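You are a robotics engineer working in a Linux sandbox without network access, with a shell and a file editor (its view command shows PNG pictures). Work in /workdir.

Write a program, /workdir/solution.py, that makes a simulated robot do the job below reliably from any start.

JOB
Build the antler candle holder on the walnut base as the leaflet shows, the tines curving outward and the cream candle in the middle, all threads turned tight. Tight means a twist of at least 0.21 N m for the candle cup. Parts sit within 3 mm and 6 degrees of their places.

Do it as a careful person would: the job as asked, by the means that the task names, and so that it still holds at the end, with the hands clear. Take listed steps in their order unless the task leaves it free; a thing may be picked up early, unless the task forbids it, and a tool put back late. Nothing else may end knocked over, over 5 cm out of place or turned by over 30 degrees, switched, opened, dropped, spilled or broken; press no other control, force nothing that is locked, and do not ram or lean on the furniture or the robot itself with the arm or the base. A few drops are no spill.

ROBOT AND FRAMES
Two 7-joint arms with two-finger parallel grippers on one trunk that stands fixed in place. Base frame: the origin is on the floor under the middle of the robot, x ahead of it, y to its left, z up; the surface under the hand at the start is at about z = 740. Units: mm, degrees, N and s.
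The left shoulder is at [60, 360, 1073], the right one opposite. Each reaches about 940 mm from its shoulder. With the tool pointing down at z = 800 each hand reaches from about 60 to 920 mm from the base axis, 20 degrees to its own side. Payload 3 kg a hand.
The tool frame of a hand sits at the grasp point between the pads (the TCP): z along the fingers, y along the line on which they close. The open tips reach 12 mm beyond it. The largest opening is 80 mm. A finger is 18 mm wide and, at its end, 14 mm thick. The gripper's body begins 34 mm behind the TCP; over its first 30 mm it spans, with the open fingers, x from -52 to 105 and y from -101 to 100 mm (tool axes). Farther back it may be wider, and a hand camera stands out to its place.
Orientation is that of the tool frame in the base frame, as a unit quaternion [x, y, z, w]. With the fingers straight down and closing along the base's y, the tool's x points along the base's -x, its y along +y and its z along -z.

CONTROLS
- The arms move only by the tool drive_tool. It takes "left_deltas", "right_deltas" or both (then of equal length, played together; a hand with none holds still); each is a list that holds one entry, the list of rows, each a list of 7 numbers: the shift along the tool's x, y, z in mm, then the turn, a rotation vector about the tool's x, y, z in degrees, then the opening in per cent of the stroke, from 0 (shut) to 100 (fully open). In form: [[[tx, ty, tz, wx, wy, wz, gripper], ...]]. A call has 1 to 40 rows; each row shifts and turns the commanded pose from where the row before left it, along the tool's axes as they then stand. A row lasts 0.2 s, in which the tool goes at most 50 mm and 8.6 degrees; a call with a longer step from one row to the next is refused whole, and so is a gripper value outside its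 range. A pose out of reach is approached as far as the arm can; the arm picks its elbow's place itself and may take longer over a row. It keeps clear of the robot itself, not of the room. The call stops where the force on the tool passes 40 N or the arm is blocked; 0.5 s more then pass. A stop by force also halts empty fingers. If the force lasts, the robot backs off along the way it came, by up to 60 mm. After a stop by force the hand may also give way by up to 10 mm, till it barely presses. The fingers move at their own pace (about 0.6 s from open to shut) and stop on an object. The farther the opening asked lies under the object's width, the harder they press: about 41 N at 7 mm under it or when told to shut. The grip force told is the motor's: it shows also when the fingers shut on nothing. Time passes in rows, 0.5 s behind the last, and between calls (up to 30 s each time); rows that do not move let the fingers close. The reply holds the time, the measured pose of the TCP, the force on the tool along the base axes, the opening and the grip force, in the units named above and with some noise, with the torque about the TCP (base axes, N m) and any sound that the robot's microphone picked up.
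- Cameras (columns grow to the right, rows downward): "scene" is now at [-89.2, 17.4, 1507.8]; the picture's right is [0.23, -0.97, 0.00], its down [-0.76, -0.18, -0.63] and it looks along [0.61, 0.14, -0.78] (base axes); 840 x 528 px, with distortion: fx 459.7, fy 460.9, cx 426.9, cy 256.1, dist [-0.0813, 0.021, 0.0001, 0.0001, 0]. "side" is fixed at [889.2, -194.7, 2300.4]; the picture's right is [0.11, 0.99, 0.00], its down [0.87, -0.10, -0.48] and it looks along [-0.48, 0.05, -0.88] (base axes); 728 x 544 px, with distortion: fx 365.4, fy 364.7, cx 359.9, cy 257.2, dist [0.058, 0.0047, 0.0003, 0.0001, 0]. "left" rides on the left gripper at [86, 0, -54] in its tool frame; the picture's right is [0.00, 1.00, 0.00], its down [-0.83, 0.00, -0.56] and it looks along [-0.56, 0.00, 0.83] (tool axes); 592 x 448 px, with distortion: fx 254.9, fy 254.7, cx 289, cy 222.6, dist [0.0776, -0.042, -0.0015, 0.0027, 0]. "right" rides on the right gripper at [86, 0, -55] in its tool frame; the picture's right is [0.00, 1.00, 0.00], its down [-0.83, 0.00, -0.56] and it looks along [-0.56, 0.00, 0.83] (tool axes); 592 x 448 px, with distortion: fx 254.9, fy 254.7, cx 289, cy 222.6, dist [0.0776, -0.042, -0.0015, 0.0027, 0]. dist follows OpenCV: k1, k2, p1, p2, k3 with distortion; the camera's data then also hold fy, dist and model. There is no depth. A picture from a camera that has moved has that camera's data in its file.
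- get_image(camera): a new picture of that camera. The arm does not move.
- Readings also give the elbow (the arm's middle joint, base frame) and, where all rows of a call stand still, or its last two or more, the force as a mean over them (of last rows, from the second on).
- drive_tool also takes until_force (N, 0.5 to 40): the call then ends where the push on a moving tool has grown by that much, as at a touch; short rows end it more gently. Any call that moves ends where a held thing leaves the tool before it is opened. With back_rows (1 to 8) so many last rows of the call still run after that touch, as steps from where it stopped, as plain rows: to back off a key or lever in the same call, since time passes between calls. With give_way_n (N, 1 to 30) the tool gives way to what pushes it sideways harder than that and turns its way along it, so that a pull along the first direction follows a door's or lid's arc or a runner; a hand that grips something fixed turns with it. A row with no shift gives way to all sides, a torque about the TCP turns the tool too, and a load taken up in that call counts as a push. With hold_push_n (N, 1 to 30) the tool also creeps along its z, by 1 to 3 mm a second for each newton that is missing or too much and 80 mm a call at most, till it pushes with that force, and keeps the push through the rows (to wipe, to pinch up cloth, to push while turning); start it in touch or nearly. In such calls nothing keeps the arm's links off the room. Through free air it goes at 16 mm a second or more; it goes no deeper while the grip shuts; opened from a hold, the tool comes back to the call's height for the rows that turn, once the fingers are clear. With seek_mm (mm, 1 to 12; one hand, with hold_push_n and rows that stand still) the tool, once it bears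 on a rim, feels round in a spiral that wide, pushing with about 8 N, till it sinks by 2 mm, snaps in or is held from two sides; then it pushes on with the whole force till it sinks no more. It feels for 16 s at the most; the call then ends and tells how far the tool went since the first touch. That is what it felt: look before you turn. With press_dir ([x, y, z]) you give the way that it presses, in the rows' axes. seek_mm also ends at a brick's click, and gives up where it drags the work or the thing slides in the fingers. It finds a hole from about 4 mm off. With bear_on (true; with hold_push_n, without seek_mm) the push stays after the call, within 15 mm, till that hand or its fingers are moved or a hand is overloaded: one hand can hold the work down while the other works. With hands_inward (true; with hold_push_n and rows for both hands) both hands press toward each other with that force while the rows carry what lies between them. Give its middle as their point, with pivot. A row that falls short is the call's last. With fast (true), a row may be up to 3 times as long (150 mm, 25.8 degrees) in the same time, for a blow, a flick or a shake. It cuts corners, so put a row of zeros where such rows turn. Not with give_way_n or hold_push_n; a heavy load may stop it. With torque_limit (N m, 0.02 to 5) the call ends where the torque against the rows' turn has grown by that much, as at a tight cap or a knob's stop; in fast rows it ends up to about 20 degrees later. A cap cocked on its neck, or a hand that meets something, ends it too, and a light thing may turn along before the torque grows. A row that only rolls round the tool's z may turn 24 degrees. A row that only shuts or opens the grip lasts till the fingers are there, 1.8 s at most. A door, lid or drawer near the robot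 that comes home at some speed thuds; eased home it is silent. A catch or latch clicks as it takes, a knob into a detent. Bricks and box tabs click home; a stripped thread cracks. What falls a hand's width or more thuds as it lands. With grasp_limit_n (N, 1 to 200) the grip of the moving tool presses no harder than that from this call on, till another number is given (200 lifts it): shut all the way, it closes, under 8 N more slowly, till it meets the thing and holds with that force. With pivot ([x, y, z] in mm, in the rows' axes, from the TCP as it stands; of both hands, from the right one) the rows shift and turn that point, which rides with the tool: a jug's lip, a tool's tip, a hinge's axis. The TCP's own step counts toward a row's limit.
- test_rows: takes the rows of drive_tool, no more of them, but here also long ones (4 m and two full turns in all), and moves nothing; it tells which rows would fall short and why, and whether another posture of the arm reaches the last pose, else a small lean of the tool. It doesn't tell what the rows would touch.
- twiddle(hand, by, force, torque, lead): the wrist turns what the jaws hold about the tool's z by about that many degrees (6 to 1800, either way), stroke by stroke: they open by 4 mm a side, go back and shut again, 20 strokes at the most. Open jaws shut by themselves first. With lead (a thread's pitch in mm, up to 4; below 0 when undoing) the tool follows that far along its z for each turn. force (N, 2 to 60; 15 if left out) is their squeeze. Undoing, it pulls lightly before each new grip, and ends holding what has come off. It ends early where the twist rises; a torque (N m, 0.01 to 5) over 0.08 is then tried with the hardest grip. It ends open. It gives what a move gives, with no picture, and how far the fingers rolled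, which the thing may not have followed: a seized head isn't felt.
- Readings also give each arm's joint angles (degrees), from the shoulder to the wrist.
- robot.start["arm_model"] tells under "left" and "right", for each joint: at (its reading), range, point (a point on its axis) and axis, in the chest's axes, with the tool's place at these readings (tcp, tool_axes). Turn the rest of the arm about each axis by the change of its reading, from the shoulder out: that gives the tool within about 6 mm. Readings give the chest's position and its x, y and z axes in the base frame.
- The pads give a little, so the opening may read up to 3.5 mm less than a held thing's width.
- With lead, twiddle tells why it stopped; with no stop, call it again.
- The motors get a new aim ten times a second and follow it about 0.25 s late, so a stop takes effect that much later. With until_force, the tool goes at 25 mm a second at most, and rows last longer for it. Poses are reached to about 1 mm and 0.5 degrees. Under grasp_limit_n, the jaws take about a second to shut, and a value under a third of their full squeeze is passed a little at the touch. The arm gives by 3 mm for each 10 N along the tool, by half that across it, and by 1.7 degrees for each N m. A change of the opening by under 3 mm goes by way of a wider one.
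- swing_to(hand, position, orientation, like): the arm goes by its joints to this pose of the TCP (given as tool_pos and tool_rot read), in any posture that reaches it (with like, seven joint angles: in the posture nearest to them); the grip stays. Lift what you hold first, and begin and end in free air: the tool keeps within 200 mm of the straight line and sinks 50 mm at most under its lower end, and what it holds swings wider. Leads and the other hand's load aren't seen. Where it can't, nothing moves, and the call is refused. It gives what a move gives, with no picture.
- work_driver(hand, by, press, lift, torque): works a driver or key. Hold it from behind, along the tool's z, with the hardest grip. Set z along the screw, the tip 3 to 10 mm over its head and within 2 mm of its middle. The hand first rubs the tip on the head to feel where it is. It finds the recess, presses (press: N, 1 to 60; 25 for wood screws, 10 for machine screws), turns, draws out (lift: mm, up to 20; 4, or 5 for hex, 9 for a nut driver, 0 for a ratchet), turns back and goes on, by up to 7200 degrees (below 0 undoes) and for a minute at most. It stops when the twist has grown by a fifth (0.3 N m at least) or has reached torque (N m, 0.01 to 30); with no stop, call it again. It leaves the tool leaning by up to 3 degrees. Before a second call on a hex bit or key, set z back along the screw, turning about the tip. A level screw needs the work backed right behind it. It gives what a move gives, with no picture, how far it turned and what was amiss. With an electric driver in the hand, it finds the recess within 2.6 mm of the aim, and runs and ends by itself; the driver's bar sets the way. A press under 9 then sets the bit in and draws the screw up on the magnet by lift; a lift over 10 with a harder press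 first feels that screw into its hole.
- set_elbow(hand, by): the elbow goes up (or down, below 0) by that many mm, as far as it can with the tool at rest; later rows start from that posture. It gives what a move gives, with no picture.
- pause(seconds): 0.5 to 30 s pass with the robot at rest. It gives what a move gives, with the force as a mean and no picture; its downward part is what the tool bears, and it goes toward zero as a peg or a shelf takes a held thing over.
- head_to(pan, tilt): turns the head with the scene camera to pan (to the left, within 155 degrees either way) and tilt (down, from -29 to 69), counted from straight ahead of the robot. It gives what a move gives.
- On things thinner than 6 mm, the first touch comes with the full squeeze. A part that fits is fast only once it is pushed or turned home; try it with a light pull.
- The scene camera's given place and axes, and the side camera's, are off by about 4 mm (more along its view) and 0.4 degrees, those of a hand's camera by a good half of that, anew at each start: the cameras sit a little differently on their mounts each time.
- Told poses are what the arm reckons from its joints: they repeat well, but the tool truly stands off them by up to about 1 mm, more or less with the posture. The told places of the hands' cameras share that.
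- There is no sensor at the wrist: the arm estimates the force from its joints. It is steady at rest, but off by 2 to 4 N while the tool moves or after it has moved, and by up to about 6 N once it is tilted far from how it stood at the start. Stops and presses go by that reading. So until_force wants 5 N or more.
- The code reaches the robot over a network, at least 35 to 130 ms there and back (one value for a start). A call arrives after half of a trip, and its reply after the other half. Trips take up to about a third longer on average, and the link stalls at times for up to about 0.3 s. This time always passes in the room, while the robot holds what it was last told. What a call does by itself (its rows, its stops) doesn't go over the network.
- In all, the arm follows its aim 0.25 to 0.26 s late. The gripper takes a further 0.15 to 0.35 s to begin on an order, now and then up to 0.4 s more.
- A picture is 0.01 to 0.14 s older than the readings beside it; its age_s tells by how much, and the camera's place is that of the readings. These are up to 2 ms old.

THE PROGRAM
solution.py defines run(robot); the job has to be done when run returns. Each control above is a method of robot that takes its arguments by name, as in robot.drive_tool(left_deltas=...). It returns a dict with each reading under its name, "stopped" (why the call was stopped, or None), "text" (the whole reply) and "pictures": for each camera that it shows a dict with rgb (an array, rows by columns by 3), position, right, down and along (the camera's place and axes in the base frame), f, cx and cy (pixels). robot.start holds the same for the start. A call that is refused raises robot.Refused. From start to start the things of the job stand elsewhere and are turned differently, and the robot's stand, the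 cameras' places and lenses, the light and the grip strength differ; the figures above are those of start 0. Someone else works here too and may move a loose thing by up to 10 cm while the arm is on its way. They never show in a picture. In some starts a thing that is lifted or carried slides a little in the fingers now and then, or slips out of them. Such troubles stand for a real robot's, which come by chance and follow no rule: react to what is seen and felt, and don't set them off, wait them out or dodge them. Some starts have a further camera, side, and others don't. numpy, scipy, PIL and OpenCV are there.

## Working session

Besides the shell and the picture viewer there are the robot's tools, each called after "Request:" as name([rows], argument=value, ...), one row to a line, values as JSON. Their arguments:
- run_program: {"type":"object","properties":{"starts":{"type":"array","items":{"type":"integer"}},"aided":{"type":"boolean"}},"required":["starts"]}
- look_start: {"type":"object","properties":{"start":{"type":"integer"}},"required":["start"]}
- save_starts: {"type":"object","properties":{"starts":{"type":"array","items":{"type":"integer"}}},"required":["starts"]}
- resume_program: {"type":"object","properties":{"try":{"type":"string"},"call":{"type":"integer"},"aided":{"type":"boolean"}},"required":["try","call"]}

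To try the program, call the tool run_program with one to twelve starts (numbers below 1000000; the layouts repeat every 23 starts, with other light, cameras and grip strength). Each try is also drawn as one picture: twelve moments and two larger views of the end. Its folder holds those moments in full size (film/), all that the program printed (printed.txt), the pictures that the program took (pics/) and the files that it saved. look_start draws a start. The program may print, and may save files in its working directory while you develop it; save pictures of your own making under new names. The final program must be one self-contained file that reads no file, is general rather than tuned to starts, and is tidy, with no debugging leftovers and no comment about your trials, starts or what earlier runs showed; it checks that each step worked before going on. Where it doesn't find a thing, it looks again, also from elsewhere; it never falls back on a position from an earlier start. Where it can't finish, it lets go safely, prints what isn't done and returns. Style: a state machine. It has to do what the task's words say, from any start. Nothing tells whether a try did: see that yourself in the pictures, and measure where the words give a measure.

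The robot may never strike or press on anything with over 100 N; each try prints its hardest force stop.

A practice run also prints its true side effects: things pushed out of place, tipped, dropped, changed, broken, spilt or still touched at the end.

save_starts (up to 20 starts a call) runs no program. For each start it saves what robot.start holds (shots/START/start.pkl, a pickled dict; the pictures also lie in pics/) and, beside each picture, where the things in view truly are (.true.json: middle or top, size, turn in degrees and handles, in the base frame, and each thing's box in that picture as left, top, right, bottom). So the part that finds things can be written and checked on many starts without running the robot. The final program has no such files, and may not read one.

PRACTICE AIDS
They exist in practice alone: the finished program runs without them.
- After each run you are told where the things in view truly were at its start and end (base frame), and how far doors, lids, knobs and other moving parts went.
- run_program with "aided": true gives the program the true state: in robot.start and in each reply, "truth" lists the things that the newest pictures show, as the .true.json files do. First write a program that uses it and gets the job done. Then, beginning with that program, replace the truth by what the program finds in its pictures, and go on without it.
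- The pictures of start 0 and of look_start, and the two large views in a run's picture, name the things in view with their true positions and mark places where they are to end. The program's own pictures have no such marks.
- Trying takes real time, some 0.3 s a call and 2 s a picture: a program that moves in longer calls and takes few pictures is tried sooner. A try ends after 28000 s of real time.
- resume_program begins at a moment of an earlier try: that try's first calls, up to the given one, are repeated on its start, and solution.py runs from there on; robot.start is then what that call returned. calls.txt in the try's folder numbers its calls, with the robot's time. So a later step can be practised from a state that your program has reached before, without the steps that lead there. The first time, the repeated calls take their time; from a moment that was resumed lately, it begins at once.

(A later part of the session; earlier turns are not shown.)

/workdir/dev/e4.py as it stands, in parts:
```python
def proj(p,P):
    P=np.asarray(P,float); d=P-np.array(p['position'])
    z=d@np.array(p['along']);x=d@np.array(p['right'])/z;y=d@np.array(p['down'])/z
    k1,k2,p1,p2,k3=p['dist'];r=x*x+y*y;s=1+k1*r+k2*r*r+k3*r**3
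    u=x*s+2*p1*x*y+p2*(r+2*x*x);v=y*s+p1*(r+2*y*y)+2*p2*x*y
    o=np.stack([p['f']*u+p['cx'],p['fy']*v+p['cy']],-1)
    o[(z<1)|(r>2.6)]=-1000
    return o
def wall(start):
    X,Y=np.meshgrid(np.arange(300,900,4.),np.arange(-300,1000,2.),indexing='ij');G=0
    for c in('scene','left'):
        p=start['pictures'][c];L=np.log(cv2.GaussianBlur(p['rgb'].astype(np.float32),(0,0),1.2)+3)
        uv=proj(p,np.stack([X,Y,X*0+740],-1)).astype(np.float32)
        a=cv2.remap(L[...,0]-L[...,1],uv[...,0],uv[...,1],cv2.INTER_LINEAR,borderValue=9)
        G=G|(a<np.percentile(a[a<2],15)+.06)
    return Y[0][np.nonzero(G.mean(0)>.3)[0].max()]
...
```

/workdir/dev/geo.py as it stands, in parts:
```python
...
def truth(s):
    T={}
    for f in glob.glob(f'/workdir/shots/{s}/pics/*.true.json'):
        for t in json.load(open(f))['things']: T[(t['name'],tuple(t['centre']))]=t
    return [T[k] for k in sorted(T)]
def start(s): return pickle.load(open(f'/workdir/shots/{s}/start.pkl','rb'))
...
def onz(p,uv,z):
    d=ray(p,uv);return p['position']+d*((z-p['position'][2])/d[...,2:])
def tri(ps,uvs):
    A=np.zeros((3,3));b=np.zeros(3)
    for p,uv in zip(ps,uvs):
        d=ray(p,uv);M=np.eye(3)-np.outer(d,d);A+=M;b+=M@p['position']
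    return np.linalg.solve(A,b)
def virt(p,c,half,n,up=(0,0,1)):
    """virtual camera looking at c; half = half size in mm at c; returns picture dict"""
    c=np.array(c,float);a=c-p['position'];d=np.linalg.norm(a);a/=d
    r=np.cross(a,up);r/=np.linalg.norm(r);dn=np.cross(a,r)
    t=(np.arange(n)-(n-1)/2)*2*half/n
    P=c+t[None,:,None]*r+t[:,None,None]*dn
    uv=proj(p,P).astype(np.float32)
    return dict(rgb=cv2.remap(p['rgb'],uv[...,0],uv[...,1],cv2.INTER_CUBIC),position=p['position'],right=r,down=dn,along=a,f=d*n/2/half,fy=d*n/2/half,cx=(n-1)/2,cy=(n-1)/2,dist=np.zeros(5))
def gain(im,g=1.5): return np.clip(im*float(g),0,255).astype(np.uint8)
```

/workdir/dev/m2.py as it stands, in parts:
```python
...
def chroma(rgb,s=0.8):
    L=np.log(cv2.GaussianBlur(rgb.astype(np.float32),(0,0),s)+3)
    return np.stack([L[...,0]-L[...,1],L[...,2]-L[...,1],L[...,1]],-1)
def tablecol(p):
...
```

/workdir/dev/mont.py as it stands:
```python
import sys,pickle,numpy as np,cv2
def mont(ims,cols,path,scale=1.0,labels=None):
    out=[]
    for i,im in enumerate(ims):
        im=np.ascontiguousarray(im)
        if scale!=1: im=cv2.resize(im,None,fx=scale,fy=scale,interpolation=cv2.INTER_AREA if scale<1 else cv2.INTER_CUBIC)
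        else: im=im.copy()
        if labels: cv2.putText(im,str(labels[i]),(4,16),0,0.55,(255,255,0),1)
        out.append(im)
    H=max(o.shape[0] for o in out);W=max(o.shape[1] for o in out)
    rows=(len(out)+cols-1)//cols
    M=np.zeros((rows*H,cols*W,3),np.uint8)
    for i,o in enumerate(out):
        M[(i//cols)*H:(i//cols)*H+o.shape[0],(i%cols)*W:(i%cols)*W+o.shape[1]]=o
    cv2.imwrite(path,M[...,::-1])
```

```bash
cd /workdir; ls runs; for d in runs/0{06,07,08,09,10,11}*; do head -1 $d/printed.txt; tail -1 $d/printed.txt; done; cat runs/006*/printed.txt
```

```text
003_start0
004_start0
005_start0
006_start0
006_start20
006_start21
006_start4
006_start7
006_start8
wall 546.0 3234.8074901103973
3270.9634788036346
wall 554.0 3273.0241491794586
3303.505576133728
wall 646.0 3232.4124274253845
3279.2233130931854
wall 542.0 3232.382784843445
3267.349542617798
wall 588.0 3272.636610031128
3305.479530096054
wall 540.0 3233.736231327057
3268.34658575058
wall 546.0 3234.8074901103973
l [0.2 0.  0. ] [ 0.5 -0.1  0.2] [ 86.6   0.2 -55.5] [ 0.   0.1 -0.1] [141.1, 322.9, 1386.9]
r [-0.9 -0.4  0.3] [-0.9  0.1  0.2] [ 85.   -1.  -53.5] [-0.1 -0.1 -0.1] [105.9, -358.2, 1395.9]
t 2.5 4.1 real 3.1 1.6 3.4 None
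l [-16.5  -0.3  -0.8] [-16.6  -0.2  -0.6] [ 86.    0.5 -56. ] [ 0.  -0.1 -0.1] [361.1, 270.0, 1160.0]
r [-7.6 -0.8 -0.1] [-7.6 -0.4 -0.1] [ 85.   -1.1 -53.8] [-0.1 -0.1 -0. ] [339.1, -320.9, 1237.9]
t 7.0 8.6 real 3.8 3.0 3.8 None
l [-16.2   0.4  -0.5] [-16.2  -0.2  -0.3] [ 86.2   0.4 -55.5] [ 0.   0.1 -0.1] [328.8, 373.1, 1257.9]
r [-6.9 -0.3  0.5] [-6.9 -0.7  0.3] [ 85.2  -1.  -53.5] [ 0.  -0.1  0. ] [333.0, -246.9, 1211.8]
t 11.6 13.2 real 3.4 1.7 4.6 None
l [-16.2   0.1  -0.2] [-16.3   0.   -0.2] [ 86.2   0.5 -55.8] [ 0.   0.1 -0.1] [85.1, 356.0, 1398.9]
r [-7.7  0.2 -0.2] [-7.4  0.  -0.2] [ 84.5  -0.9 -53.7] [ 0.  -0.1 -0.1] [152.1, -303.1, 1381.0]
t 16.1 17.7 real 3.1 1.6 3.1 None
3270.9634788036346
wall 554.0 3273.0241491794586
l [-0.4 -0.1  0.2] [0. 0. 0.] [ 85.7  -0.4 -55.5] [ 0.1 -0.2  0.1] [139.0, 323.9, 1388.2]
r [ 0.  -0.5 -0.4] [ 0.1 -0.4 -0.5] [ 86.1   0.9 -53.5] [-0.1 -0.1 -0.1] [105.8, -351.9, 1395.8]
t 3.0 4.6 real 3.2 1.8 3.1 None
l [-15.2   0.9  -1. ] [-15.7   0.7  -0.6] [ 85.6   0.  -55.6] [ 0.2 -0.1  0. ] [363.9, 266.9, 1146.0]
r [-6.6 -0.5 -0.3] [-6.7 -0.3 -0.4] [ 86.2   0.8 -53.8] [-0.1 -0.1 -0.2] [340.9, -330.0, 1236.8]
t 7.4 8.9 real 3.2 2.5 2.7 None
l [-16.4   0.4  -1. ] [-16.3   0.3  -0.9] [ 85.8  -0.2 -55.8] [ 0.2 -0.2  0.1] [327.8, 376.1, 1259.1]
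r [-7.1  0.2  0. ] [-7.  -0.3  0.2] [ 86.2   1.2 -53.8] [-0.2 -0.1 -0.3] [336.0, -252.0, 1210.0]
t 11.7 13.3 real 2.5 1.3 3.2 None
l [-16.3   0.1  -0.5] [-16.1   0.1  -0.5] [ 85.7  -0.1 -55.6] [ 0.1 -0.2  0.1] [85.0, 356.1, 1399.1]
r [-6.4 -0.6 -0.6] [-6.4 -0.8 -0.8] [ 86.2   1.  -54.1] [-0.1 -0.1 -0.1] [153.9, -307.2, 1381.0]
t 16.1 17.7 real 2.8 1.2 2.9 None
3303.505576133728
wall 646.0 3232.4124274253845
l [-0.8 -0.4  0.5] [-0.3 -0.4  0.8] [ 85.8   0.5 -55.8] [-0.1  0.1  0.1] [140.0, 324.0, 1387.0]
r [ 0.  -0.5  0.5] [0.1 0.2 0. ] [ 85.8  -1.2 -53.7] [ 0.1 -0.1  0.2] [106.2, -353.9, 1396.0]
t 2.9 4.5 real 3.2 1.7 3.3 None
l [-16.4   0.1  -0.3] [-16.7   0.    0. ] [ 85.9   0.2 -55.9] [-0.1  0.1  0.1] [363.2, 268.0, 1154.1]
r [-6.3 -0.2 -0.3] [-6.4 -0.3 -0.2] [ 85.7  -1.3 -53.4] [ 0.1 -0.1  0.2] [341.0, -326.0, 1236.1]
t 7.4 9.0 real 3.9 2.9 3.0 None
l [-16.6   0.1   0.1] [-16.6  -0.6   0. ] [ 86.    0.7 -55.9] [-0.1  0.1  0.1] [328.8, 374.1, 1258.2]
r [-6.5 -0.1  0.1] [-6.5 -0.4  0. ] [ 85.8  -1.1 -53.3] [ 0.1 -0.1  0.2] [334.9, -249.9, 1210.2]
t 11.8 13.4 real 3.0 1.9 3.7 None
l [-15.9   0.   -0.1] [-15.8   0.   -0.2] [ 85.9   0.5 -55.8] [-0.1  0.1  0.1] [85.8, 357.2, 1398.9]
r [-6.9 -0.3 -0.2] [-6.5 -0.5 -0.4] [ 85.8  -1.2 -53.4] [ 0.1 -0.1  0.2] [152.9, -306.1, 1381.1]
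t 16.2 17.8 real 3.2 1.6 3.4 None
l [-15.8   0.1  -0.2] [-15.8   0.   -0.3] [ 86.1   0.3 -56. ] [-0.1  0.1  0.1] [96.9, 369.9, 1397.0]
t 19.6 21.2 real 2.2 2.4 1.3 None
l [-16.   -0.7   0.5] [-16.2  -0.4   0.5] [ 85.7   0.1 -55.7] [-0.1  0.1  0.1] [315.0, 401.0, 1273.1]
t 23.9 25.6 real 2.5 1.5 2.2 None
3279.2233130931854
wall 542.0 3232.382784843445
l [-0.7  0.   0.7] [-0.6  0.3  0.6] [ 86.7  -0.  -55.3] [ 0.   0.1 -0.1] [140.1, 324.1, 1388.1]
r [0.1 0.3 0.2] [0.2 0.2 0.2] [ 84.7  -0.8 -53.7] [-0.1  0.1 -0. ] [107.0, -357.9, 1396.1]
t 2.6 4.2 real 3.0 1.5 3.3 None
l [-15.9   0.1  -0.2] [-16.3   0.4   0. ] [ 86.8   0.3 -54.9] [ 0.   0.1 -0.1] [361.9, 269.1, 1158.9]
r [-6.6  0.2 -0.5] [-6.7  0.3 -0.4] [ 84.5  -0.7 -54. ] [-0.1  0.1 -0. ] [341.0, -319.9, 1234.9]
t 6.8 8.3 real 3.9 2.7 3.4 None
l [-16.8   1.   -0.6] [-16.6   0.1  -0.4] [ 86.9   0.2 -55.4] [ 0.   0.1 -0.1] [328.0, 369.9, 1259.2]
r [-6.9  0.5  0.3] [-6.8  0.3  0.2] [ 84.4  -0.9 -53.6] [-0.1  0.1 -0. ] [334.1, -246.0, 1208.1]
t 11.0 12.5 real 4.4 1.7 3.3 None
l [-16.8   0.1  -0.6] [-16.5   0.1  -0.5] [ 86.9   0.1 -55.5] [ 0.   0.1 -0.1] [85.1, 357.0, 1399.2]
r [-6.4  0.3 -0.1] [-6.3  0.3 -0.2] [ 84.4  -0.8 -53.6] [-0.1  0.1 -0. ] [151.9, -303.0, 1380.9]
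t 15.2 16.8 real 3.3 1.6 2.8 None
3267.349542617798
wall 588.0 3272.636610031128
l [-0.8 -0.6  0. ] [ 0.  -0.2 -0.2] [ 86.1   0.3 -55.9] [-0.1  0.1  0.1] [140.9, 323.1, 1387.2]
r [-0.2 -0.7 -0.2] [-0.2 -0.4  0. ] [ 85.1  -1.1 -54. ] [-0.  -0.1  0.1] [105.9, -355.1, 1396.0]
t 2.6 4.3 real 3.1 1.9 3.0 None
l [-16.6  -0.1  -0.3] [-16.8  -0.3  -0.3] [ 86.3   0.2 -55.8] [-0.   0.1  0.1] [362.2, 270.2, 1159.0]
r [-7.1 -0.3 -0.2] [-7.2 -0.2 -0.3] [ 85.   -0.9 -53.7] [ 0.1 -0.1  0.1] [340.0, -325.0, 1238.0]
t 7.0 8.6 real 3.6 2.5 2.8 None
l [-16.3  -0.1  -0.7] [-16.4  -0.3  -0.2] [ 86.2   0.2 -55.5] [-0.   0.1  0.1] [329.0, 376.9, 1258.0]
r [-7.  -0.5  0.2] [-7.  -0.7  0.2] [ 85.   -1.1 -53.7] [ 0.1 -0.1  0.1] [335.1, -250.1, 1210.9]
t 11.6 13.2 real 3.0 1.6 3.4 None
l [-16.1   0.2  -0.1] [-15.9   0.1  -0.2] [ 86.6   0.4 -55.7] [-0.1  0.1  0.1] [85.9, 354.9, 1398.9]
r [-7.2 -0.3 -0.4] [-6.9 -0.5 -0.6] [ 85.   -0.9 -53.8] [-0.  -0.1  0.1] [153.0, -305.0, 1381.0]
t 16.0 17.6 real 3.0 1.8 3.3 None
3305.479530096054
wall 540.0 3233.736231327057
l [-0.1 -0.3  0.1] [-0.1 -0.1  0. ] [ 85.8  -0.1 -56. ] [-0.1 -0.1  0.2] [140.0, 324.1, 1387.1]
r [ 0.4 -0.1  0.5] [0.4 0.1 0.3] [ 86.4  -0.4 -53.2] [ 0.1 -0.2  0. ] [105.9, -357.0, 1396.0]
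t 2.6 4.2 real 2.8 1.6 3.5 None
l [-16.2   0.6  -0.8] [-16.4   0.4  -0.5] [ 85.6   0.4 -56. ] [-0.1 -0.1  0.2] [361.1, 271.0, 1164.0]
r [-6.5 -0.2 -0.4] [-6.4 -0.1 -0.1] [ 86.5  -0.6 -53.3] [ 0.1 -0.2  0.1] [340.1, -320.0, 1236.0]
t 7.2 8.7 real 3.6 2.8 3.7 None
l [-16.2   0.2  -1.3] [-16.3   0.1  -1. ] [ 85.9   0.3 -56. ] [-0.1 -0.1  0.2] [327.9, 372.0, 1259.0]
r [-5.9 -0.2 -0.3] [-5.9 -0.7  0.1] [ 86.5  -0.7 -52.9] [ 0.1 -0.2  0.1] [333.8, -246.0, 1209.0]
t 11.4 13.0 real 3.3 2.0 3.2 None
l [-16.6   0.   -0.9] [-16.3   0.2  -1. ] [ 85.6   0.  -55.8] [-0.1 -0.1  0.2] [85.0, 354.9, 1398.9]
r [-7.  -0.3  0. ] [-6.6 -0.5 -0.1] [ 86.4  -0.4 -53.3] [ 0.1 -0.2  0. ] [152.2, -303.0, 1380.9]
t 15.7 17.3 real 3.4 1.5 3.0 None
3268.34658575058head: cannot open 'runs/007*/printed.txt' for reading: No such file or directory
tail: cannot open 'runs/007*/printed.txt' for reading: No such file or directory
head: cannot open 'runs/008*/printed.txt' for reading: No such file or directory
tail: cannot open 'runs/008*/printed.txt' for reading: No such file or directory
head: cannot open 'runs/009*/printed.txt' for reading: No such file or directory
tail: cannot open 'runs/009*/printed.txt' for reading: No such file or directory
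head: cannot open 'runs/010*/printed.txt' for reading: No such file or directory
tail: cannot open 'runs/010*/printed.txt' for reading: No such file or directory
head: cannot open 'runs/011*/printed.txt' for reading: No such file or directory
tail: cannot open 'runs/011*/printed.txt' for reading: No such file or directory
```

```bash
cd /workdir; python3 -c "
import sys;sys.path.insert(0,'dev')
from mont import *
from geo import *
ims=[]
for s,c in ((4,[830,326,755]),(4,[515,180,746]),(7,[560,503,747]),(8,[610,526,746]),(20,[480,310,750]),(20,[712,518,754]),(21,[735,653,746]),(0,[780,280,746])):
    L=[l[1] for l in pickle.load(open(f'runs/006_start{s}/survey.pkl','rb')) if l[0]=='left']
    L=[p for p in L if 20<proj(p,[c])[0][1]<330]
    L.sort(key=lambda p:np.linalg.norm(p['position']-c))
    for p in L[:2]: ims.append(gain(virt(p,c,100,380,up=(1,0,0))['rgb'],1.7))
mont(ims,4,'v/a.png')
exec(open('dev/e4.py').read())
for s in range(23):
    w=wall(start(s));print(s,w,[(t['name'][-4:],int(t['centre'][0]),int(w-t['centre'][1]),int(t['yaw'])) for t in truth(s) if w-t['centre'][1]<105])
"
```

```text
0 546.0 [('tine', 519, 51, -129)]
1 544.0 [('tine', 712, 79, -180), ('tine', 811, 54, 35)]
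2 544.0 [('tine', 478, 59, 98)]
3 548.0 [('tine', 459, 71, -101), ('tine', 726, 51, -11)]
4 542.0 [('ndle', 746, 55, 45)]
5 556.0 [('tine', 796, 31, 36)]
6 590.0 []
7 588.0 [('tine', 560, 85, 47)]
8 540.0 [('tine', 610, 14, -113), ('tine', 876, 89, 12)]
9 544.0 [('tine', 723, 45, 17), ('ndle', 840, 49, 30)]
10 594.0 [('tine', 696, 48, 88)]
11 638.0 [('tine', 458, 94, 86), ('tine', 677, 19, 73), ('tine', 814, 36, 32)]
12 546.0 [('tine', 727, 21, 59)]
13 548.0 [('tine', 774, 54, 42), (' cup', 620, 46, 46)]
14 546.0 [('tine', 479, 92, 74), ('tine', 703, 17, -90), ('ndle', 788, 40, -84)]
15 542.0 [('tine', 579, 48, 74), ('tine', 777, 71, 62)]
16 552.0 []
17 592.0 [('tine', 525, 77, -119), ('tine', 793, 32, 138)]
18 550.0 [('tine', 594, 32, -74), ('tine', 743, 68, 63), ('tine', 920, 100, -160)]
19 750.0 [('tine', 774, 32, -142)]
20 554.0 [('tine', 712, 36, -94), ('tine', 828, 90, 140)]
21 646.0 [('tine', 735, -7, 95), ('tine', 898, 78, -34), ('ndle', 620, 45, 123)]
22 594.0 [('tine', 857, 90, 38)]
```

View /workdir/v/a.png

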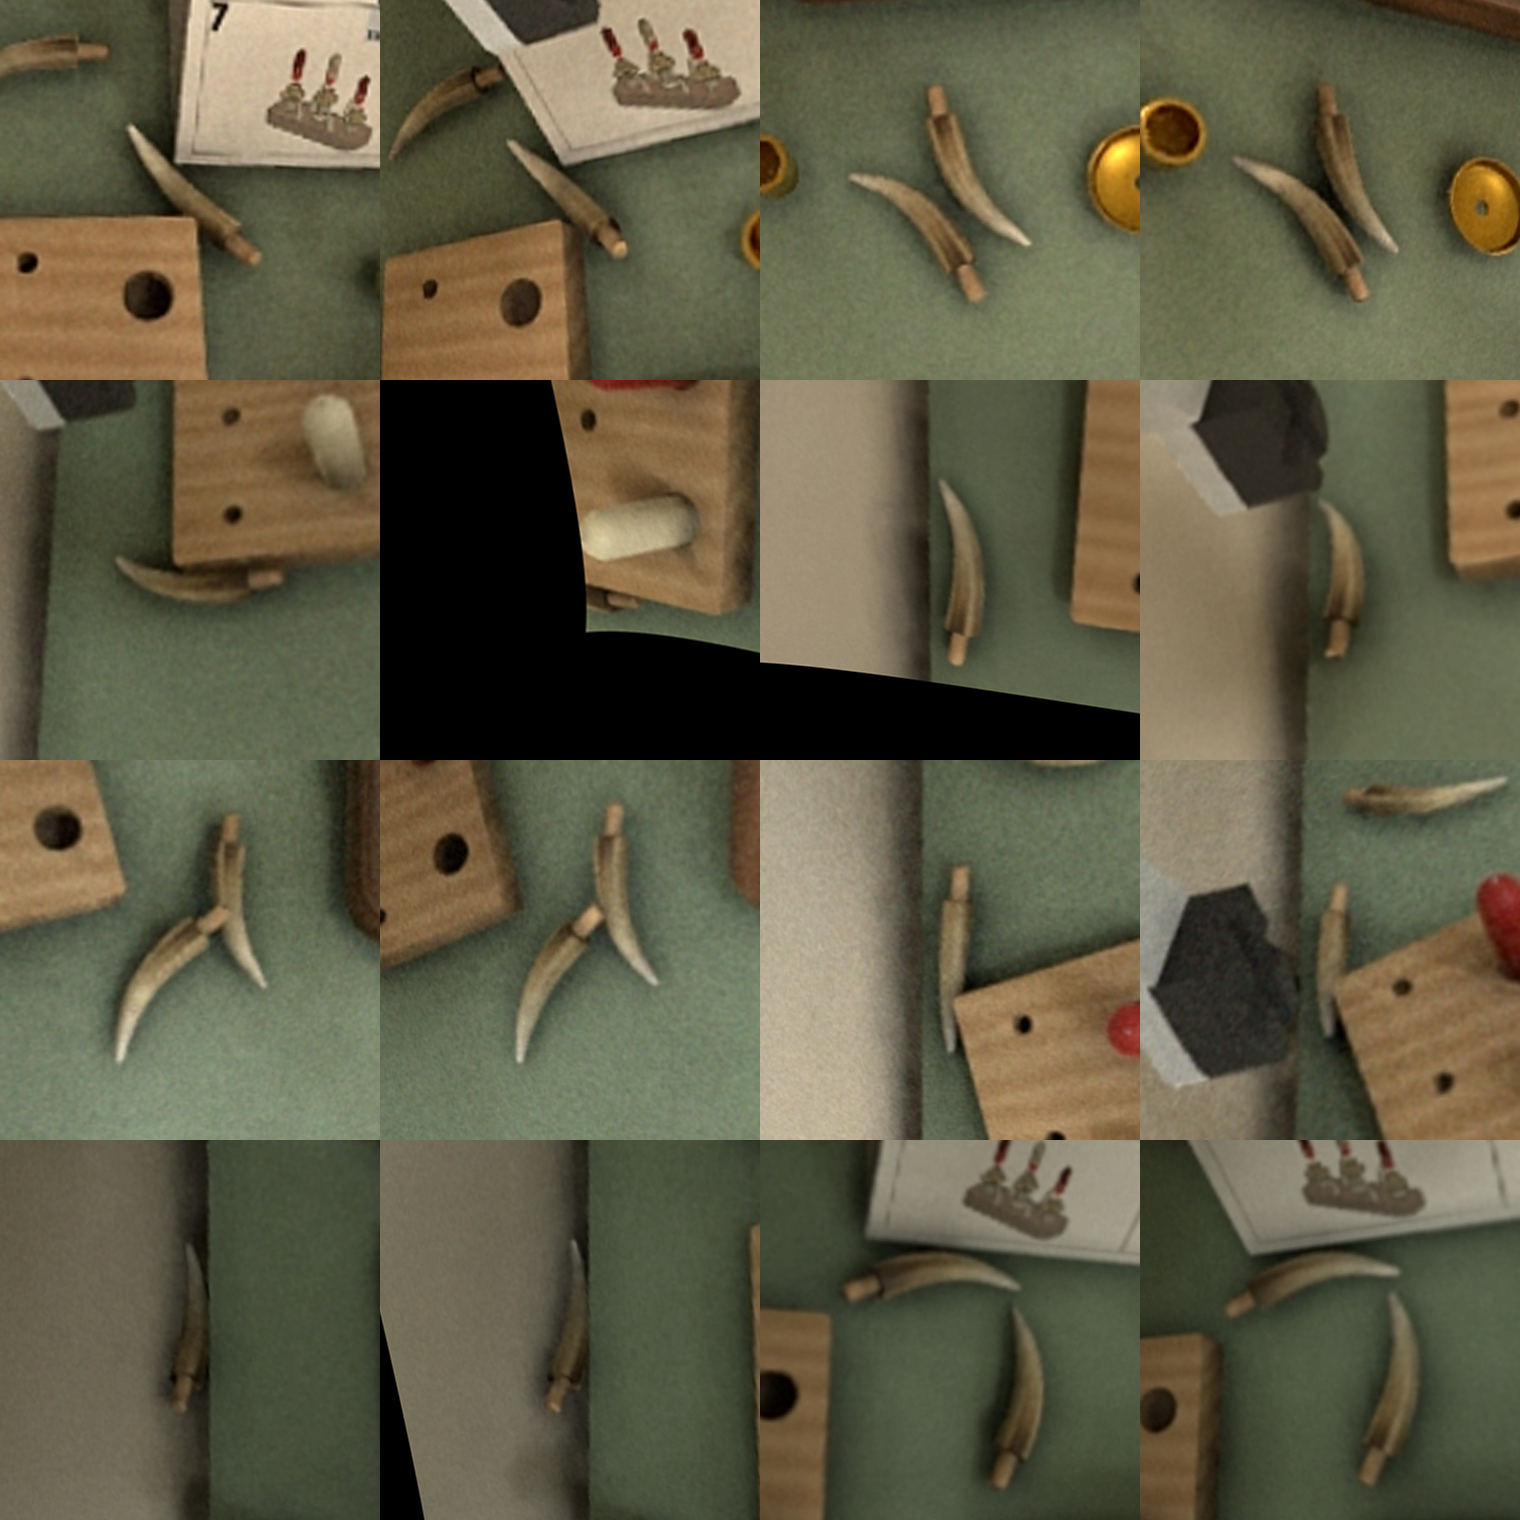

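```bash
cd /workdir; cat > dev/xlib.py <<'E'
import numpy as np, cv2, pickle, time
from scipy.spatial.transform import Rotation as Rot
np.set_printoptions(suppress=True,precision=2,linewidth=170)
DOWN=np.diag([-1.,1,-1])
def rot(axis,deg):
    a=np.asarray(axis,float);return Rot.from_rotvec(a/np.linalg.norm(a)*np.radians(deg)).as_matrix()
def Rz(d): return rot([0,0,1],d)
def Ry(d): return rot([0,1,0],d)
def Rx(d): return rot([1,0,0],d)
CP=np.array([86,0,-54.5]);CA=np.array([-.5627,0,.8267])
def log(*a):
    with open('log.txt','a') as f: print(*a,file=f)
class X:
    def __init__(s,robot):
        s.r=robot;s.last=robot.start;s.g={h:min(100,robot.start[h+'_gripper_width']/.8) if robot.start[h+'_gripper_force']<1 else 0 for h in('left','right')}
        s.cmd={h:s.pose(h) for h in s.g};s.pics=[];s.n=0
    def pose(s,h): return np.array(s.last[h+'_tool_pos']),Rot.from_quat(s.last[h+'_tool_rot']).as_matrix()
    def call(s,name,show=None,**k):
        r=getattr(s.r,name)(**k);s.n+=1
        if 'left_tool_pos' in r: s.last=r
        if show:
            h=show
            extra=[l for l in r['text'].split('\n') if not l.startswith(('left_','right_','left joints','right joints','chest','head','t:','stops so'))]
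            if r['stopped'] or 'out of reach' in r['text'] or name not in('drive_tool','pause') or 'hold_push_n' in k: s.cmd[h]=s.pose(h)
            log(s.n,h[0],name[:5],{a:b for a,b in k.items() if 'deltas' not in a} or '','t',r.get('t'),'p',r.get(h+'_tool_pos'),'F',r.get(h+'_contact_force'),'T',r.get(h+'_torque'),'w',r.get(h+'_gripper_width'),r.get(h+'_gripper_force'),'q',np.round(r[h+'_joint angles']).astype(int),extra or '')
        return r
    def rows(s,h,p1,R1,step=40,ang=8,g=None):
        p0,R0=s.cmd[h];p1=np.array(p1,float)
        if R1 is None:R1=R0
        w=Rot.from_matrix(R0.T@R1).as_rotvec()
        n=int(max(1,np.ceil(np.linalg.norm(p1-p0)/step),np.ceil(np.degrees(np.linalg.norm(w))/ang)))
        if g is not None:s.g[h]=g
        out=[];R=R0
        for i in range(n):
            out.append([*map(float,R.T@(p1-p0)/n),*map(float,np.degrees(w)/n),float(s.g[h])]);R=R@Rot.from_rotvec(w/n).as_matrix()
        s.cmd[h]=(p1,R1)
        return out
    def move(s,h,p,R=None,step=40,ang=8,g=None,**k):
        rows=s.rows(h,p,R,step,ang,g)
        while rows:
            r=s.call('drive_tool',show=h,**{h+'_deltas':[rows[:40]]},**k);rows=rows[40:]
            if r['stopped']:break
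        return r
    def by(s,h,d,**k): return s.move(h,s.cmd[h][0]+d,**k)
    def still(s,h,n=1,g=None,**k):
        if g is not None:s.g[h]=g
        return s.call('drive_tool',show=h,**{h+'_deltas':[[[0,0,0,0,0,0,float(s.g[h])]]*n]},**k)
    def pic(s,c,tag=''):
        r=s.call('get_image',camera=c);p=r['pictures'][c];s.truth=r.get('truth')
        s.pics.append((c,p,{a:b for a,b in s.last.items() if a!='pictures'},tag,s.truth));return p
    def save(s): pickle.dump(s.pics,open('pics.pkl','wb'))
    def look(x,h,c,dist,tilt,yaw=0,tag=''):
        R=Rz(yaw)@Ry(-tilt)@DOWN
        x.move(h,np.array(c)-R@(CP+CA*dist),R);x.call('pause',seconds=.5);return x.pic(h,tag)
E
cat > dev/e5.py <<'E'
def calib(x):
    for h,o,park in(('left','right',[400,-350,1050]),('right','left',[400,380,1050])):
        x.move(o,park,DOWN)
        x.move(h,[380,100 if h=='left' else -150,900],Ry(25)@DOWN);x.call('pause',seconds=.5);x.pic(h,'fingers')
        x.still(h,1,g=40);x.pic(h,'fingers');x.still(h,1,g=100)
        x.move(h,[600,80,980],DOWN)
        for dist,tilt,yaw in((230,-15,0),(300,-10,0),(240,5,0),(230,-10,50),(230,-10,100),(240,-5,-50),(240,-5,-100)):
            x.look(h,[624,117 if h=='left' else 80,780],dist,tilt,yaw,'holes')
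        x.move(h,[500,80,1050],DOWN)
def shape(x):
    x.move('right',[450,-250,1050],DOWN);x.move('left',[500,200,950],DOWN)
    x.look('right',[500,200,1010],300,56,90,'hand')
    x.move('left',[500,200,950],Rz(90)@DOWN);x.pic('right','hand')
    x.move('left',[500,200,950],Rz(-90)@DOWN,g=0) ;x.pic('right','hand')
def near(x):
    x.move('left',[500,150,1100],DOWN,g=40)
    R=Rz(90)@Ry(-75)@DOWN;P=np.array([500,100,950.])
    x.move('right',P-[0,250,0],R,g=20);x.move('right',P,R)
    a=-R[:,0]
    for yaw in(0,90):
        L=Rx(-15)@Rz(yaw)@DOWN
        x.move('left',P+a*120,L);x.move('left',P+a*33,L,step=10,until_force=8);x.pic('left','near');x.pic('right','near');x.pic('scene','near');x.move('left',P+a*120,L)
def probe(x):
    h='left';x.move('right',[400,-350,1050],DOWN)
    for yaw,th,g,y0 in((0,0,100,420),(0,0,0,420),(0,20,0,440),(0,40,0,470),(45,20,0,440),(45,45,0,470),(90,60,0,510),(90,45,0,510),(90,30,0,500),(90,15,0,490),(90,0,0,470),(0,0,0,0),(-90,0,0,420),(-90,30,0,440),(-90,55,0,470)):
        R=Rx(th)@Rz(yaw)@DOWN
        x.move(h,[560,370,900],R,g=g)
        if not y0: continue
        x.move(h,[560,y0,900],R);x.move(h,[560,570,900],R,step=4,until_force=5)
        log('PROBE',yaw,th,g,x.pose(h)[0],R.T@[0,1,0],x.last['left_contact_force'],x.last['left_elbow']);x.move(h,[560,400,900],R)
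def cup(x):
    x.move('left',[400,380,1000],DOWN)
    def put(h,src,zg,w,stud,top,yaw=0,z0=740,**k):
        R=Rz(yaw)@DOWN
        x.move(h,[*src,920],R,g=min(100,(w+24)/.8));x.move(h,[*src,zg],R,step=25)
        x.still(h,1,g=0);x.pic(h,'held')
        x.move(h,[*src,950],R);s=np.array(stud)
        x.move(h,[*s,950],R);x.move(h,[*s,top+zg-z0+6],R,step=15)
        x.move(h,[*s,top+zg-z0-k.get('depth',50)],R,step=3,until_force=6);x.pic(h,'put')
    def rel(h,w):
        x.still(h,1,g=min(100,(w+16)/.8));p,R=x.pose(h);x.move(h,[p[0],p[1],950],R)
    h='right'
    put(h,[543,-212],764,30,[624,17],827);rel(h,30)
    put(h,[540,-114],753.5,56,[624,17],827);rel(h,56)
    put(h,CUP,764,30,[624,17],827)
    for i in range(3):
        r=x.call('twiddle',show=h,hand=h,by=1800,lead=1.25,torque=.3,force=15);x.pic(h,'tw');log([t for t in x.truth if 'base' in t['name']] if isinstance(x.truth,list) else x.truth)
        if 'twist' in r['text']: break
    p,R=x.pose(h);x.still(h,1,g=0)
    x.move(h,p,R@Rz(30),ang=2,torque_limit=.5);x.call('pause',show=h,seconds=.5);x.pic(h,'tw')
    rel(h,30);x.move(h,[450,-250,1000],DOWN)
    h='left';put(h,[669,370],806,22,[624,17],848,z0=745,depth=30)
    x.still(h,5,hold_push_n=15);x.by(h,[0,0,4],step=.5,until_force=5);x.by(h,[0,0,-6],step=1,until_force=8);rel(h,22);x.pic(h);x.pic('scene')
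def run(robot):
    x=X(robot);k=robot.start['pictures']['scene']['f']
    try:
        if abs(k-459.7)<.05: calib(x);shape(x)
        elif abs(k-400.0)<.05: probe(x)
        elif abs(k-422.3)<.05: near(x);x.move('left',[400,380,1100],DOWN);x.move('right',[450,-250,1050],DOWN);calib(x)
        else: cup(x)
    finally: x.save()
E
python3 - <<'E'
import sys;sys.path.insert(0,'dev')
from geo import *
from m2 import *
L=[l[1] for l in pickle.load(open('runs/006_start0/survey.pkl','rb'))]
ps=[];uv=[]
for p in L:
    u=proj(p,[[708,-104,756]])[0]
    if not(20<u[0]<570 and 20<u[1]<290):continue
    C=chroma(p['rgb'])-tablecol(p)[0]
    n,l,st,ce=cv2.connectedComponentsWithStats((C[...,1]<-.5).astype(np.uint8))
    k=np.argmin(np.linalg.norm(ce-u,axis=1));ps.append(p);uv.append(ce[k]);print(onz(p,ce[k],758))
c=tri(ps,uv);print(c)
open('dev/e5.py','a').write(f'CUP={[float(v) for v in c[:2].round(1)]}\n')
E
cat dev/xlib.py dev/e5.py > solution.py
```

```text
[ 705.24 -109.4   758.  ]
[ 705.01 -105.05  758.  ]
[ 706.24 -108.21  758.  ]
[ 705.18 -107.26  761.85]
```

Request:
run_program(starts=[0,23,3,46], aided=true)

```text
start 0: the program ran to its end; ended at 95 s after 69 calls; force stops 0; side effects: none; picture: runs/007_start0/film.png
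truly, at the start (base frame, mm): walnut base middle [624.0, 117.0, 797.0], turned -90.0 degrees; knobbly antler crown middle [744.0, -187.0, 753.0], turned 103.0 degrees; antler sleeve middle [761.0, 119.0, 757.0], turned -1.0 degrees; drip pan middle [540.0, -114.0, 745.0], turned -68.0 degrees; candle middle [669.0, 370.0, 783.0], turned 90.0 degrees; antler sleeve middle [866.0, -158.0, 757.0], turned 159.0 degrees; drip pan middle [353.0, -5.0, 745.0], turned 91.0 degrees; candle middle [599.0, 370.0, 783.0], turned 90.0 degrees; antler sleeve middle [543.0, -212.0, 757.0], turned -150.0 degrees; drip pan middle [498.0, 71.0, 745.0], turned 77.0 degrees; candle middle [923.0, 380.0, 778.0], turned 170.0 degrees; antler tine middle [486.0, 199.0, 746.0], turned -89.0 degrees; antler tine middle [519.0, 495.0, 746.0], turned -129.0 degrees; antler tine middle [746.0, 249.0, 746.0], turned -127.0 degrees; antler tine middle [803.0, 291.0, 746.0], turned -142.0 degrees; candle cup middle [393.0, 188.0, 756.0], turned -50.0 degrees
truly, at the end (base frame, mm): walnut base middle [624.0, 117.0, 797.0], turned -90.0 degrees; knobbly antler crown middle [744.0, -187.0, 753.0], turned 103.0 degrees; antler sleeve middle [761.0, 119.0, 757.0], turned -1.0 degrees; drip pan middle [540.0, -114.0, 745.0], turned -68.0 degrees; candle middle [669.0, 370.0, 783.0], turned 90.0 degrees; antler sleeve middle [866.0, -158.0, 757.0], turned 159.0 degrees; drip pan middle [353.0, -5.0, 745.0], turned 91.0 degrees; candle middle [599.0, 370.0, 783.0], turned 90.0 degrees; antler sleeve middle [543.0, -212.0, 757.0], turned -150.0 degrees; drip pan middle [498.0, 71.0, 745.0], turned 77.0 degrees; candle middle [923.0, 380.0, 778.0], turned 170.0 degrees; antler tine middle [486.0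, 199.0, 746.0], turned -89.0 degrees; antler tine middle [519.0, 495.0, 746.0], turned -129.0 degrees; antler tine middle [746.0, 249.0, 746.0], turned -127.0 degrees; antler tine middle [803.0, 291.0, 746.0], turned -142.0 degrees; candle cup middle [393.0, 188.0, 756.0], turned -50.0 degrees

start 23: the program ran to its end; ended at 108 s after 58 calls; force stops 0; side effects: none; picture: runs/007_start23/film.png
truly, at the start (base frame, mm): walnut base middle [624.0, 117.0, 797.0], turned -90.0 degrees; knobbly antler crown middle [744.0, -186.0, 753.0], turned 103.0 degrees; antler sleeve middle [761.0, 120.0, 757.0], turned -1.0 degrees; drip pan middle [540.0, -114.0, 745.0], turned -68.0 degrees; candle middle [669.0, 370.0, 783.0], turned 90.0 degrees; antler sleeve middle [866.0, -157.0, 757.0], turned 159.0 degrees; drip pan middle [353.0, -5.0, 745.0], turned 91.0 degrees; candle middle [599.0, 370.0, 783.0], turned 90.0 degrees; antler sleeve middle [543.0, -212.0, 757.0], turned -150.0 degrees; drip pan middle [498.0, 72.0, 745.0], turned 77.0 degrees; candle middle [923.0, 381.0, 778.0], turned 170.0 degrees; antler tine middle [486.0, 199.0, 746.0], turned -89.0 degrees; antler tine middle [519.0, 495.0, 746.0], turned -129.0 degrees; antler tine middle [746.0, 249.0, 746.0], turned -127.0 degrees; antler tine middle [803.0, 291.0, 746.0], turned -142.0 degrees; candle cup middle [393.0, 188.0, 756.0], turned -50.0 degrees
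truly, at the end (base frame, mm): walnut base middle [624.0, 117.0, 797.0], turned -90.0 degrees; knobbly antler crown middle [744.0, -186.0, 753.0], turned 103.0 degrees; antler sleeve middle [761.0, 120.0, 757.0], turned -1.0 degrees; drip pan middle [540.0, -114.0, 745.0], turned -68.0 degrees; candle middle [669.0, 370.0, 783.0], turned 90.0 degrees; antler sleeve middle [866.0, -157.0, 757.0], turned 159.0 degrees; drip pan middle [353.0, -5.0, 745.0], turned 91.0 degrees; candle middle [599.0, 370.0, 783.0], turned 90.0 degrees; antler sleeve middle [543.0, -212.0, 757.0], turned -150.0 degrees; drip pan middle [498.0, 72.0, 745.0], turned 77.0 degrees; candle middle [923.0, 381.0, 778.0], turned 170.0 degrees; antler tine middle [486.0, 199.0, 746.0], turned -89.0 degrees; antler tine middle [519.0, 495.0, 746.0], turned -129.0 degrees; antler tine middle [746.0, 249.0, 746.0], turned -127.0 degrees; antler tine middle [803.0, 291.0, 746.0], turned -142.0 degrees; candle cup middle [393.0, 188.0, 756.0], turned -50.0 degrees

start 3: the program ran to its end; ended at 100 s after 77 calls; force stops 0; side effects: none; picture: runs/007_start3/film.png
truly, at the start (base frame, mm): walnut base middle [624.0, 117.0, 797.0], turned -90.0 degrees; knobbly antler crown middle [632.0, -181.0, 753.0], turned -26.0 degrees; antler sleeve middle [512.0, 17.0, 757.0], turned -47.0 degrees; drip pan middle [488.0, -91.0, 745.0], turned -134.0 degrees; candle middle [616.0, 334.0, 783.0], turned 90.0 degrees; antler sleeve middle [746.0, -24.0, 757.0], turned -48.0 degrees; drip pan middle [800.0, -137.0, 745.0], turned -104.0 degrees; candle middle [546.0, 334.0, 783.0], turned 90.0 degrees; antler sleeve middle [717.0, -210.0, 757.0], turned -113.0 degrees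; drip pan middle [697.0, -102.0, 745.0], turned 168.0 degrees; candle middle [741.0, 277.0, 778.0], turned -160.0 degrees; antler tine middle [459.0, 477.0, 746.0], turned -101.0 degrees; antler tine middle [530.0, 243.0, 746.0], turned -144.0 degrees; antler tine middle [864.0, 428.0, 746.0], turned -51.0 degrees; antler tine middle [726.0, 497.0, 746.0], turned -11.0 degrees; candle cup middle [765.0, 118.0, 756.0], turned -73.0 degrees
truly, at the end (base frame, mm): walnut base middle [624.0, 117.0, 797.0], turned -90.0 degrees; knobbly antler crown middle [632.0, -181.0, 753.0], turned -26.0 degrees; antler sleeve middle [512.0, 17.0, 757.0], turned -47.0 degrees; drip pan middle [488.0, -91.0, 745.0], turned -134.0 degrees; candle middle [616.0, 334.0, 783.0], turned 90.0 degrees; antler sleeve middle [746.0, -24.0, 757.0], turned -48.0 degrees; drip pan middle [800.0, -137.0, 745.0], turned -104.0 degrees; candle middle [546.0, 334.0, 783.0], turned 90.0 degrees; antler sleeve middle [717.0, -210.0, 757.0], turned -113.0 degrees; drip pan middle [697.0, -102.0, 745.0], turned 168.0 degrees; candle middle [741.0, 277.0, 778.0], turned -160.0 degrees; antler tine middle [459.0, 477.0, 746.0], turned -101.0 degrees; antler tine middle [530.0, 243.0, 746.0], turned -144.0 degrees; antler tine middle [864.0, 428.0, 746.0], turned -51.0 degrees; antler tine middle [726.0, 497.0, 746.0], turned -11.0 degrees; candle cup middle [765.0, 118.0, 756.0], turned -73.0 degrees

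start 46: the program ran to its end; ended at 210 s after 61 calls; force stops 0; side effects: none; picture: runs/007_start46/film.png
truly, at the start (base frame, mm): walnut base middle [624.0, 117.0, 797.0], turned -90.0 degrees; knobbly antler crown middle [744.0, -187.0, 753.0], turned 103.0 degrees; antler sleeve middle [761.0, 119.0, 757.0], turned -1.0 degrees; drip pan middle [540.0, -114.0, 745.0], turned -68.0 degrees; candle middle [669.0, 370.0, 783.0], turned 90.0 degrees; antler sleeve middle [866.0, -158.0, 757.0], turned 159.0 degrees; drip pan middle [353.0, -5.0, 745.0], turned 91.0 degrees; candle middle [599.0, 370.0, 783.0], turned 90.0 degrees; antler sleeve middle [543.0, -212.0, 757.0], turned -150.0 degrees; drip pan middle [498.0, 71.0, 745.0], turned 77.0 degrees; candle middle [923.0, 380.0, 778.0], turned 170.0 degrees; antler tine middle [486.0, 199.0, 746.0], turned -89.0 degrees; antler tine middle [519.0, 495.0, 746.0], turned -129.0 degrees; antler tine middle [746.0, 249.0, 746.0], turned -127.0 degrees; antler tine middle [803.0, 291.0, 746.0], turned -142.0 degrees; candle cup middle [393.0, 188.0, 756.0], turned -50.0 degrees
truly, at the end (base frame, mm): walnut base middle [632.0, 135.0, 797.0], turned -89.0 degrees; knobbly antler crown middle [744.0, -187.0, 753.0], turned 103.0 degrees; antler sleeve middle [761.0, 119.0, 757.0], turned -1.0 degrees; drip pan middle [634.0, 36.0, 819.0], turned -67.0 degrees; candle middle [632.0, -91.0, 751.0], turned -72.0 degrees; antler sleeve middle [866.0, -158.0, 757.0], turned 159.0 degrees; drip pan middle [353.0, -5.0, 745.0], turned 91.0 degrees; candle middle [599.0, 370.0, 783.0], turned 90.0 degrees; antler sleeve middle [634.0, 35.0, 797.0], turned -148.0 degrees; drip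 pan middle [498.0, 71.0, 745.0], turned 77.0 degrees; candle middle [923.0, 380.0, 778.0], turned 170.0 degrees; antler tine middle [486.0, 199.0, 746.0], turned -89.0 degrees; antler tine middle [519.0, 495.0, 746.0], turned -129.0 degrees; antler tine middle [746.0, 249.0, 746.0], turned -127.0 degrees; antler tine middle [803.0, 291.0, 746.0], turned -142.0 degrees; candle cup middle [393.0, 188.0, 756.0], turned -50.0 degrees
```

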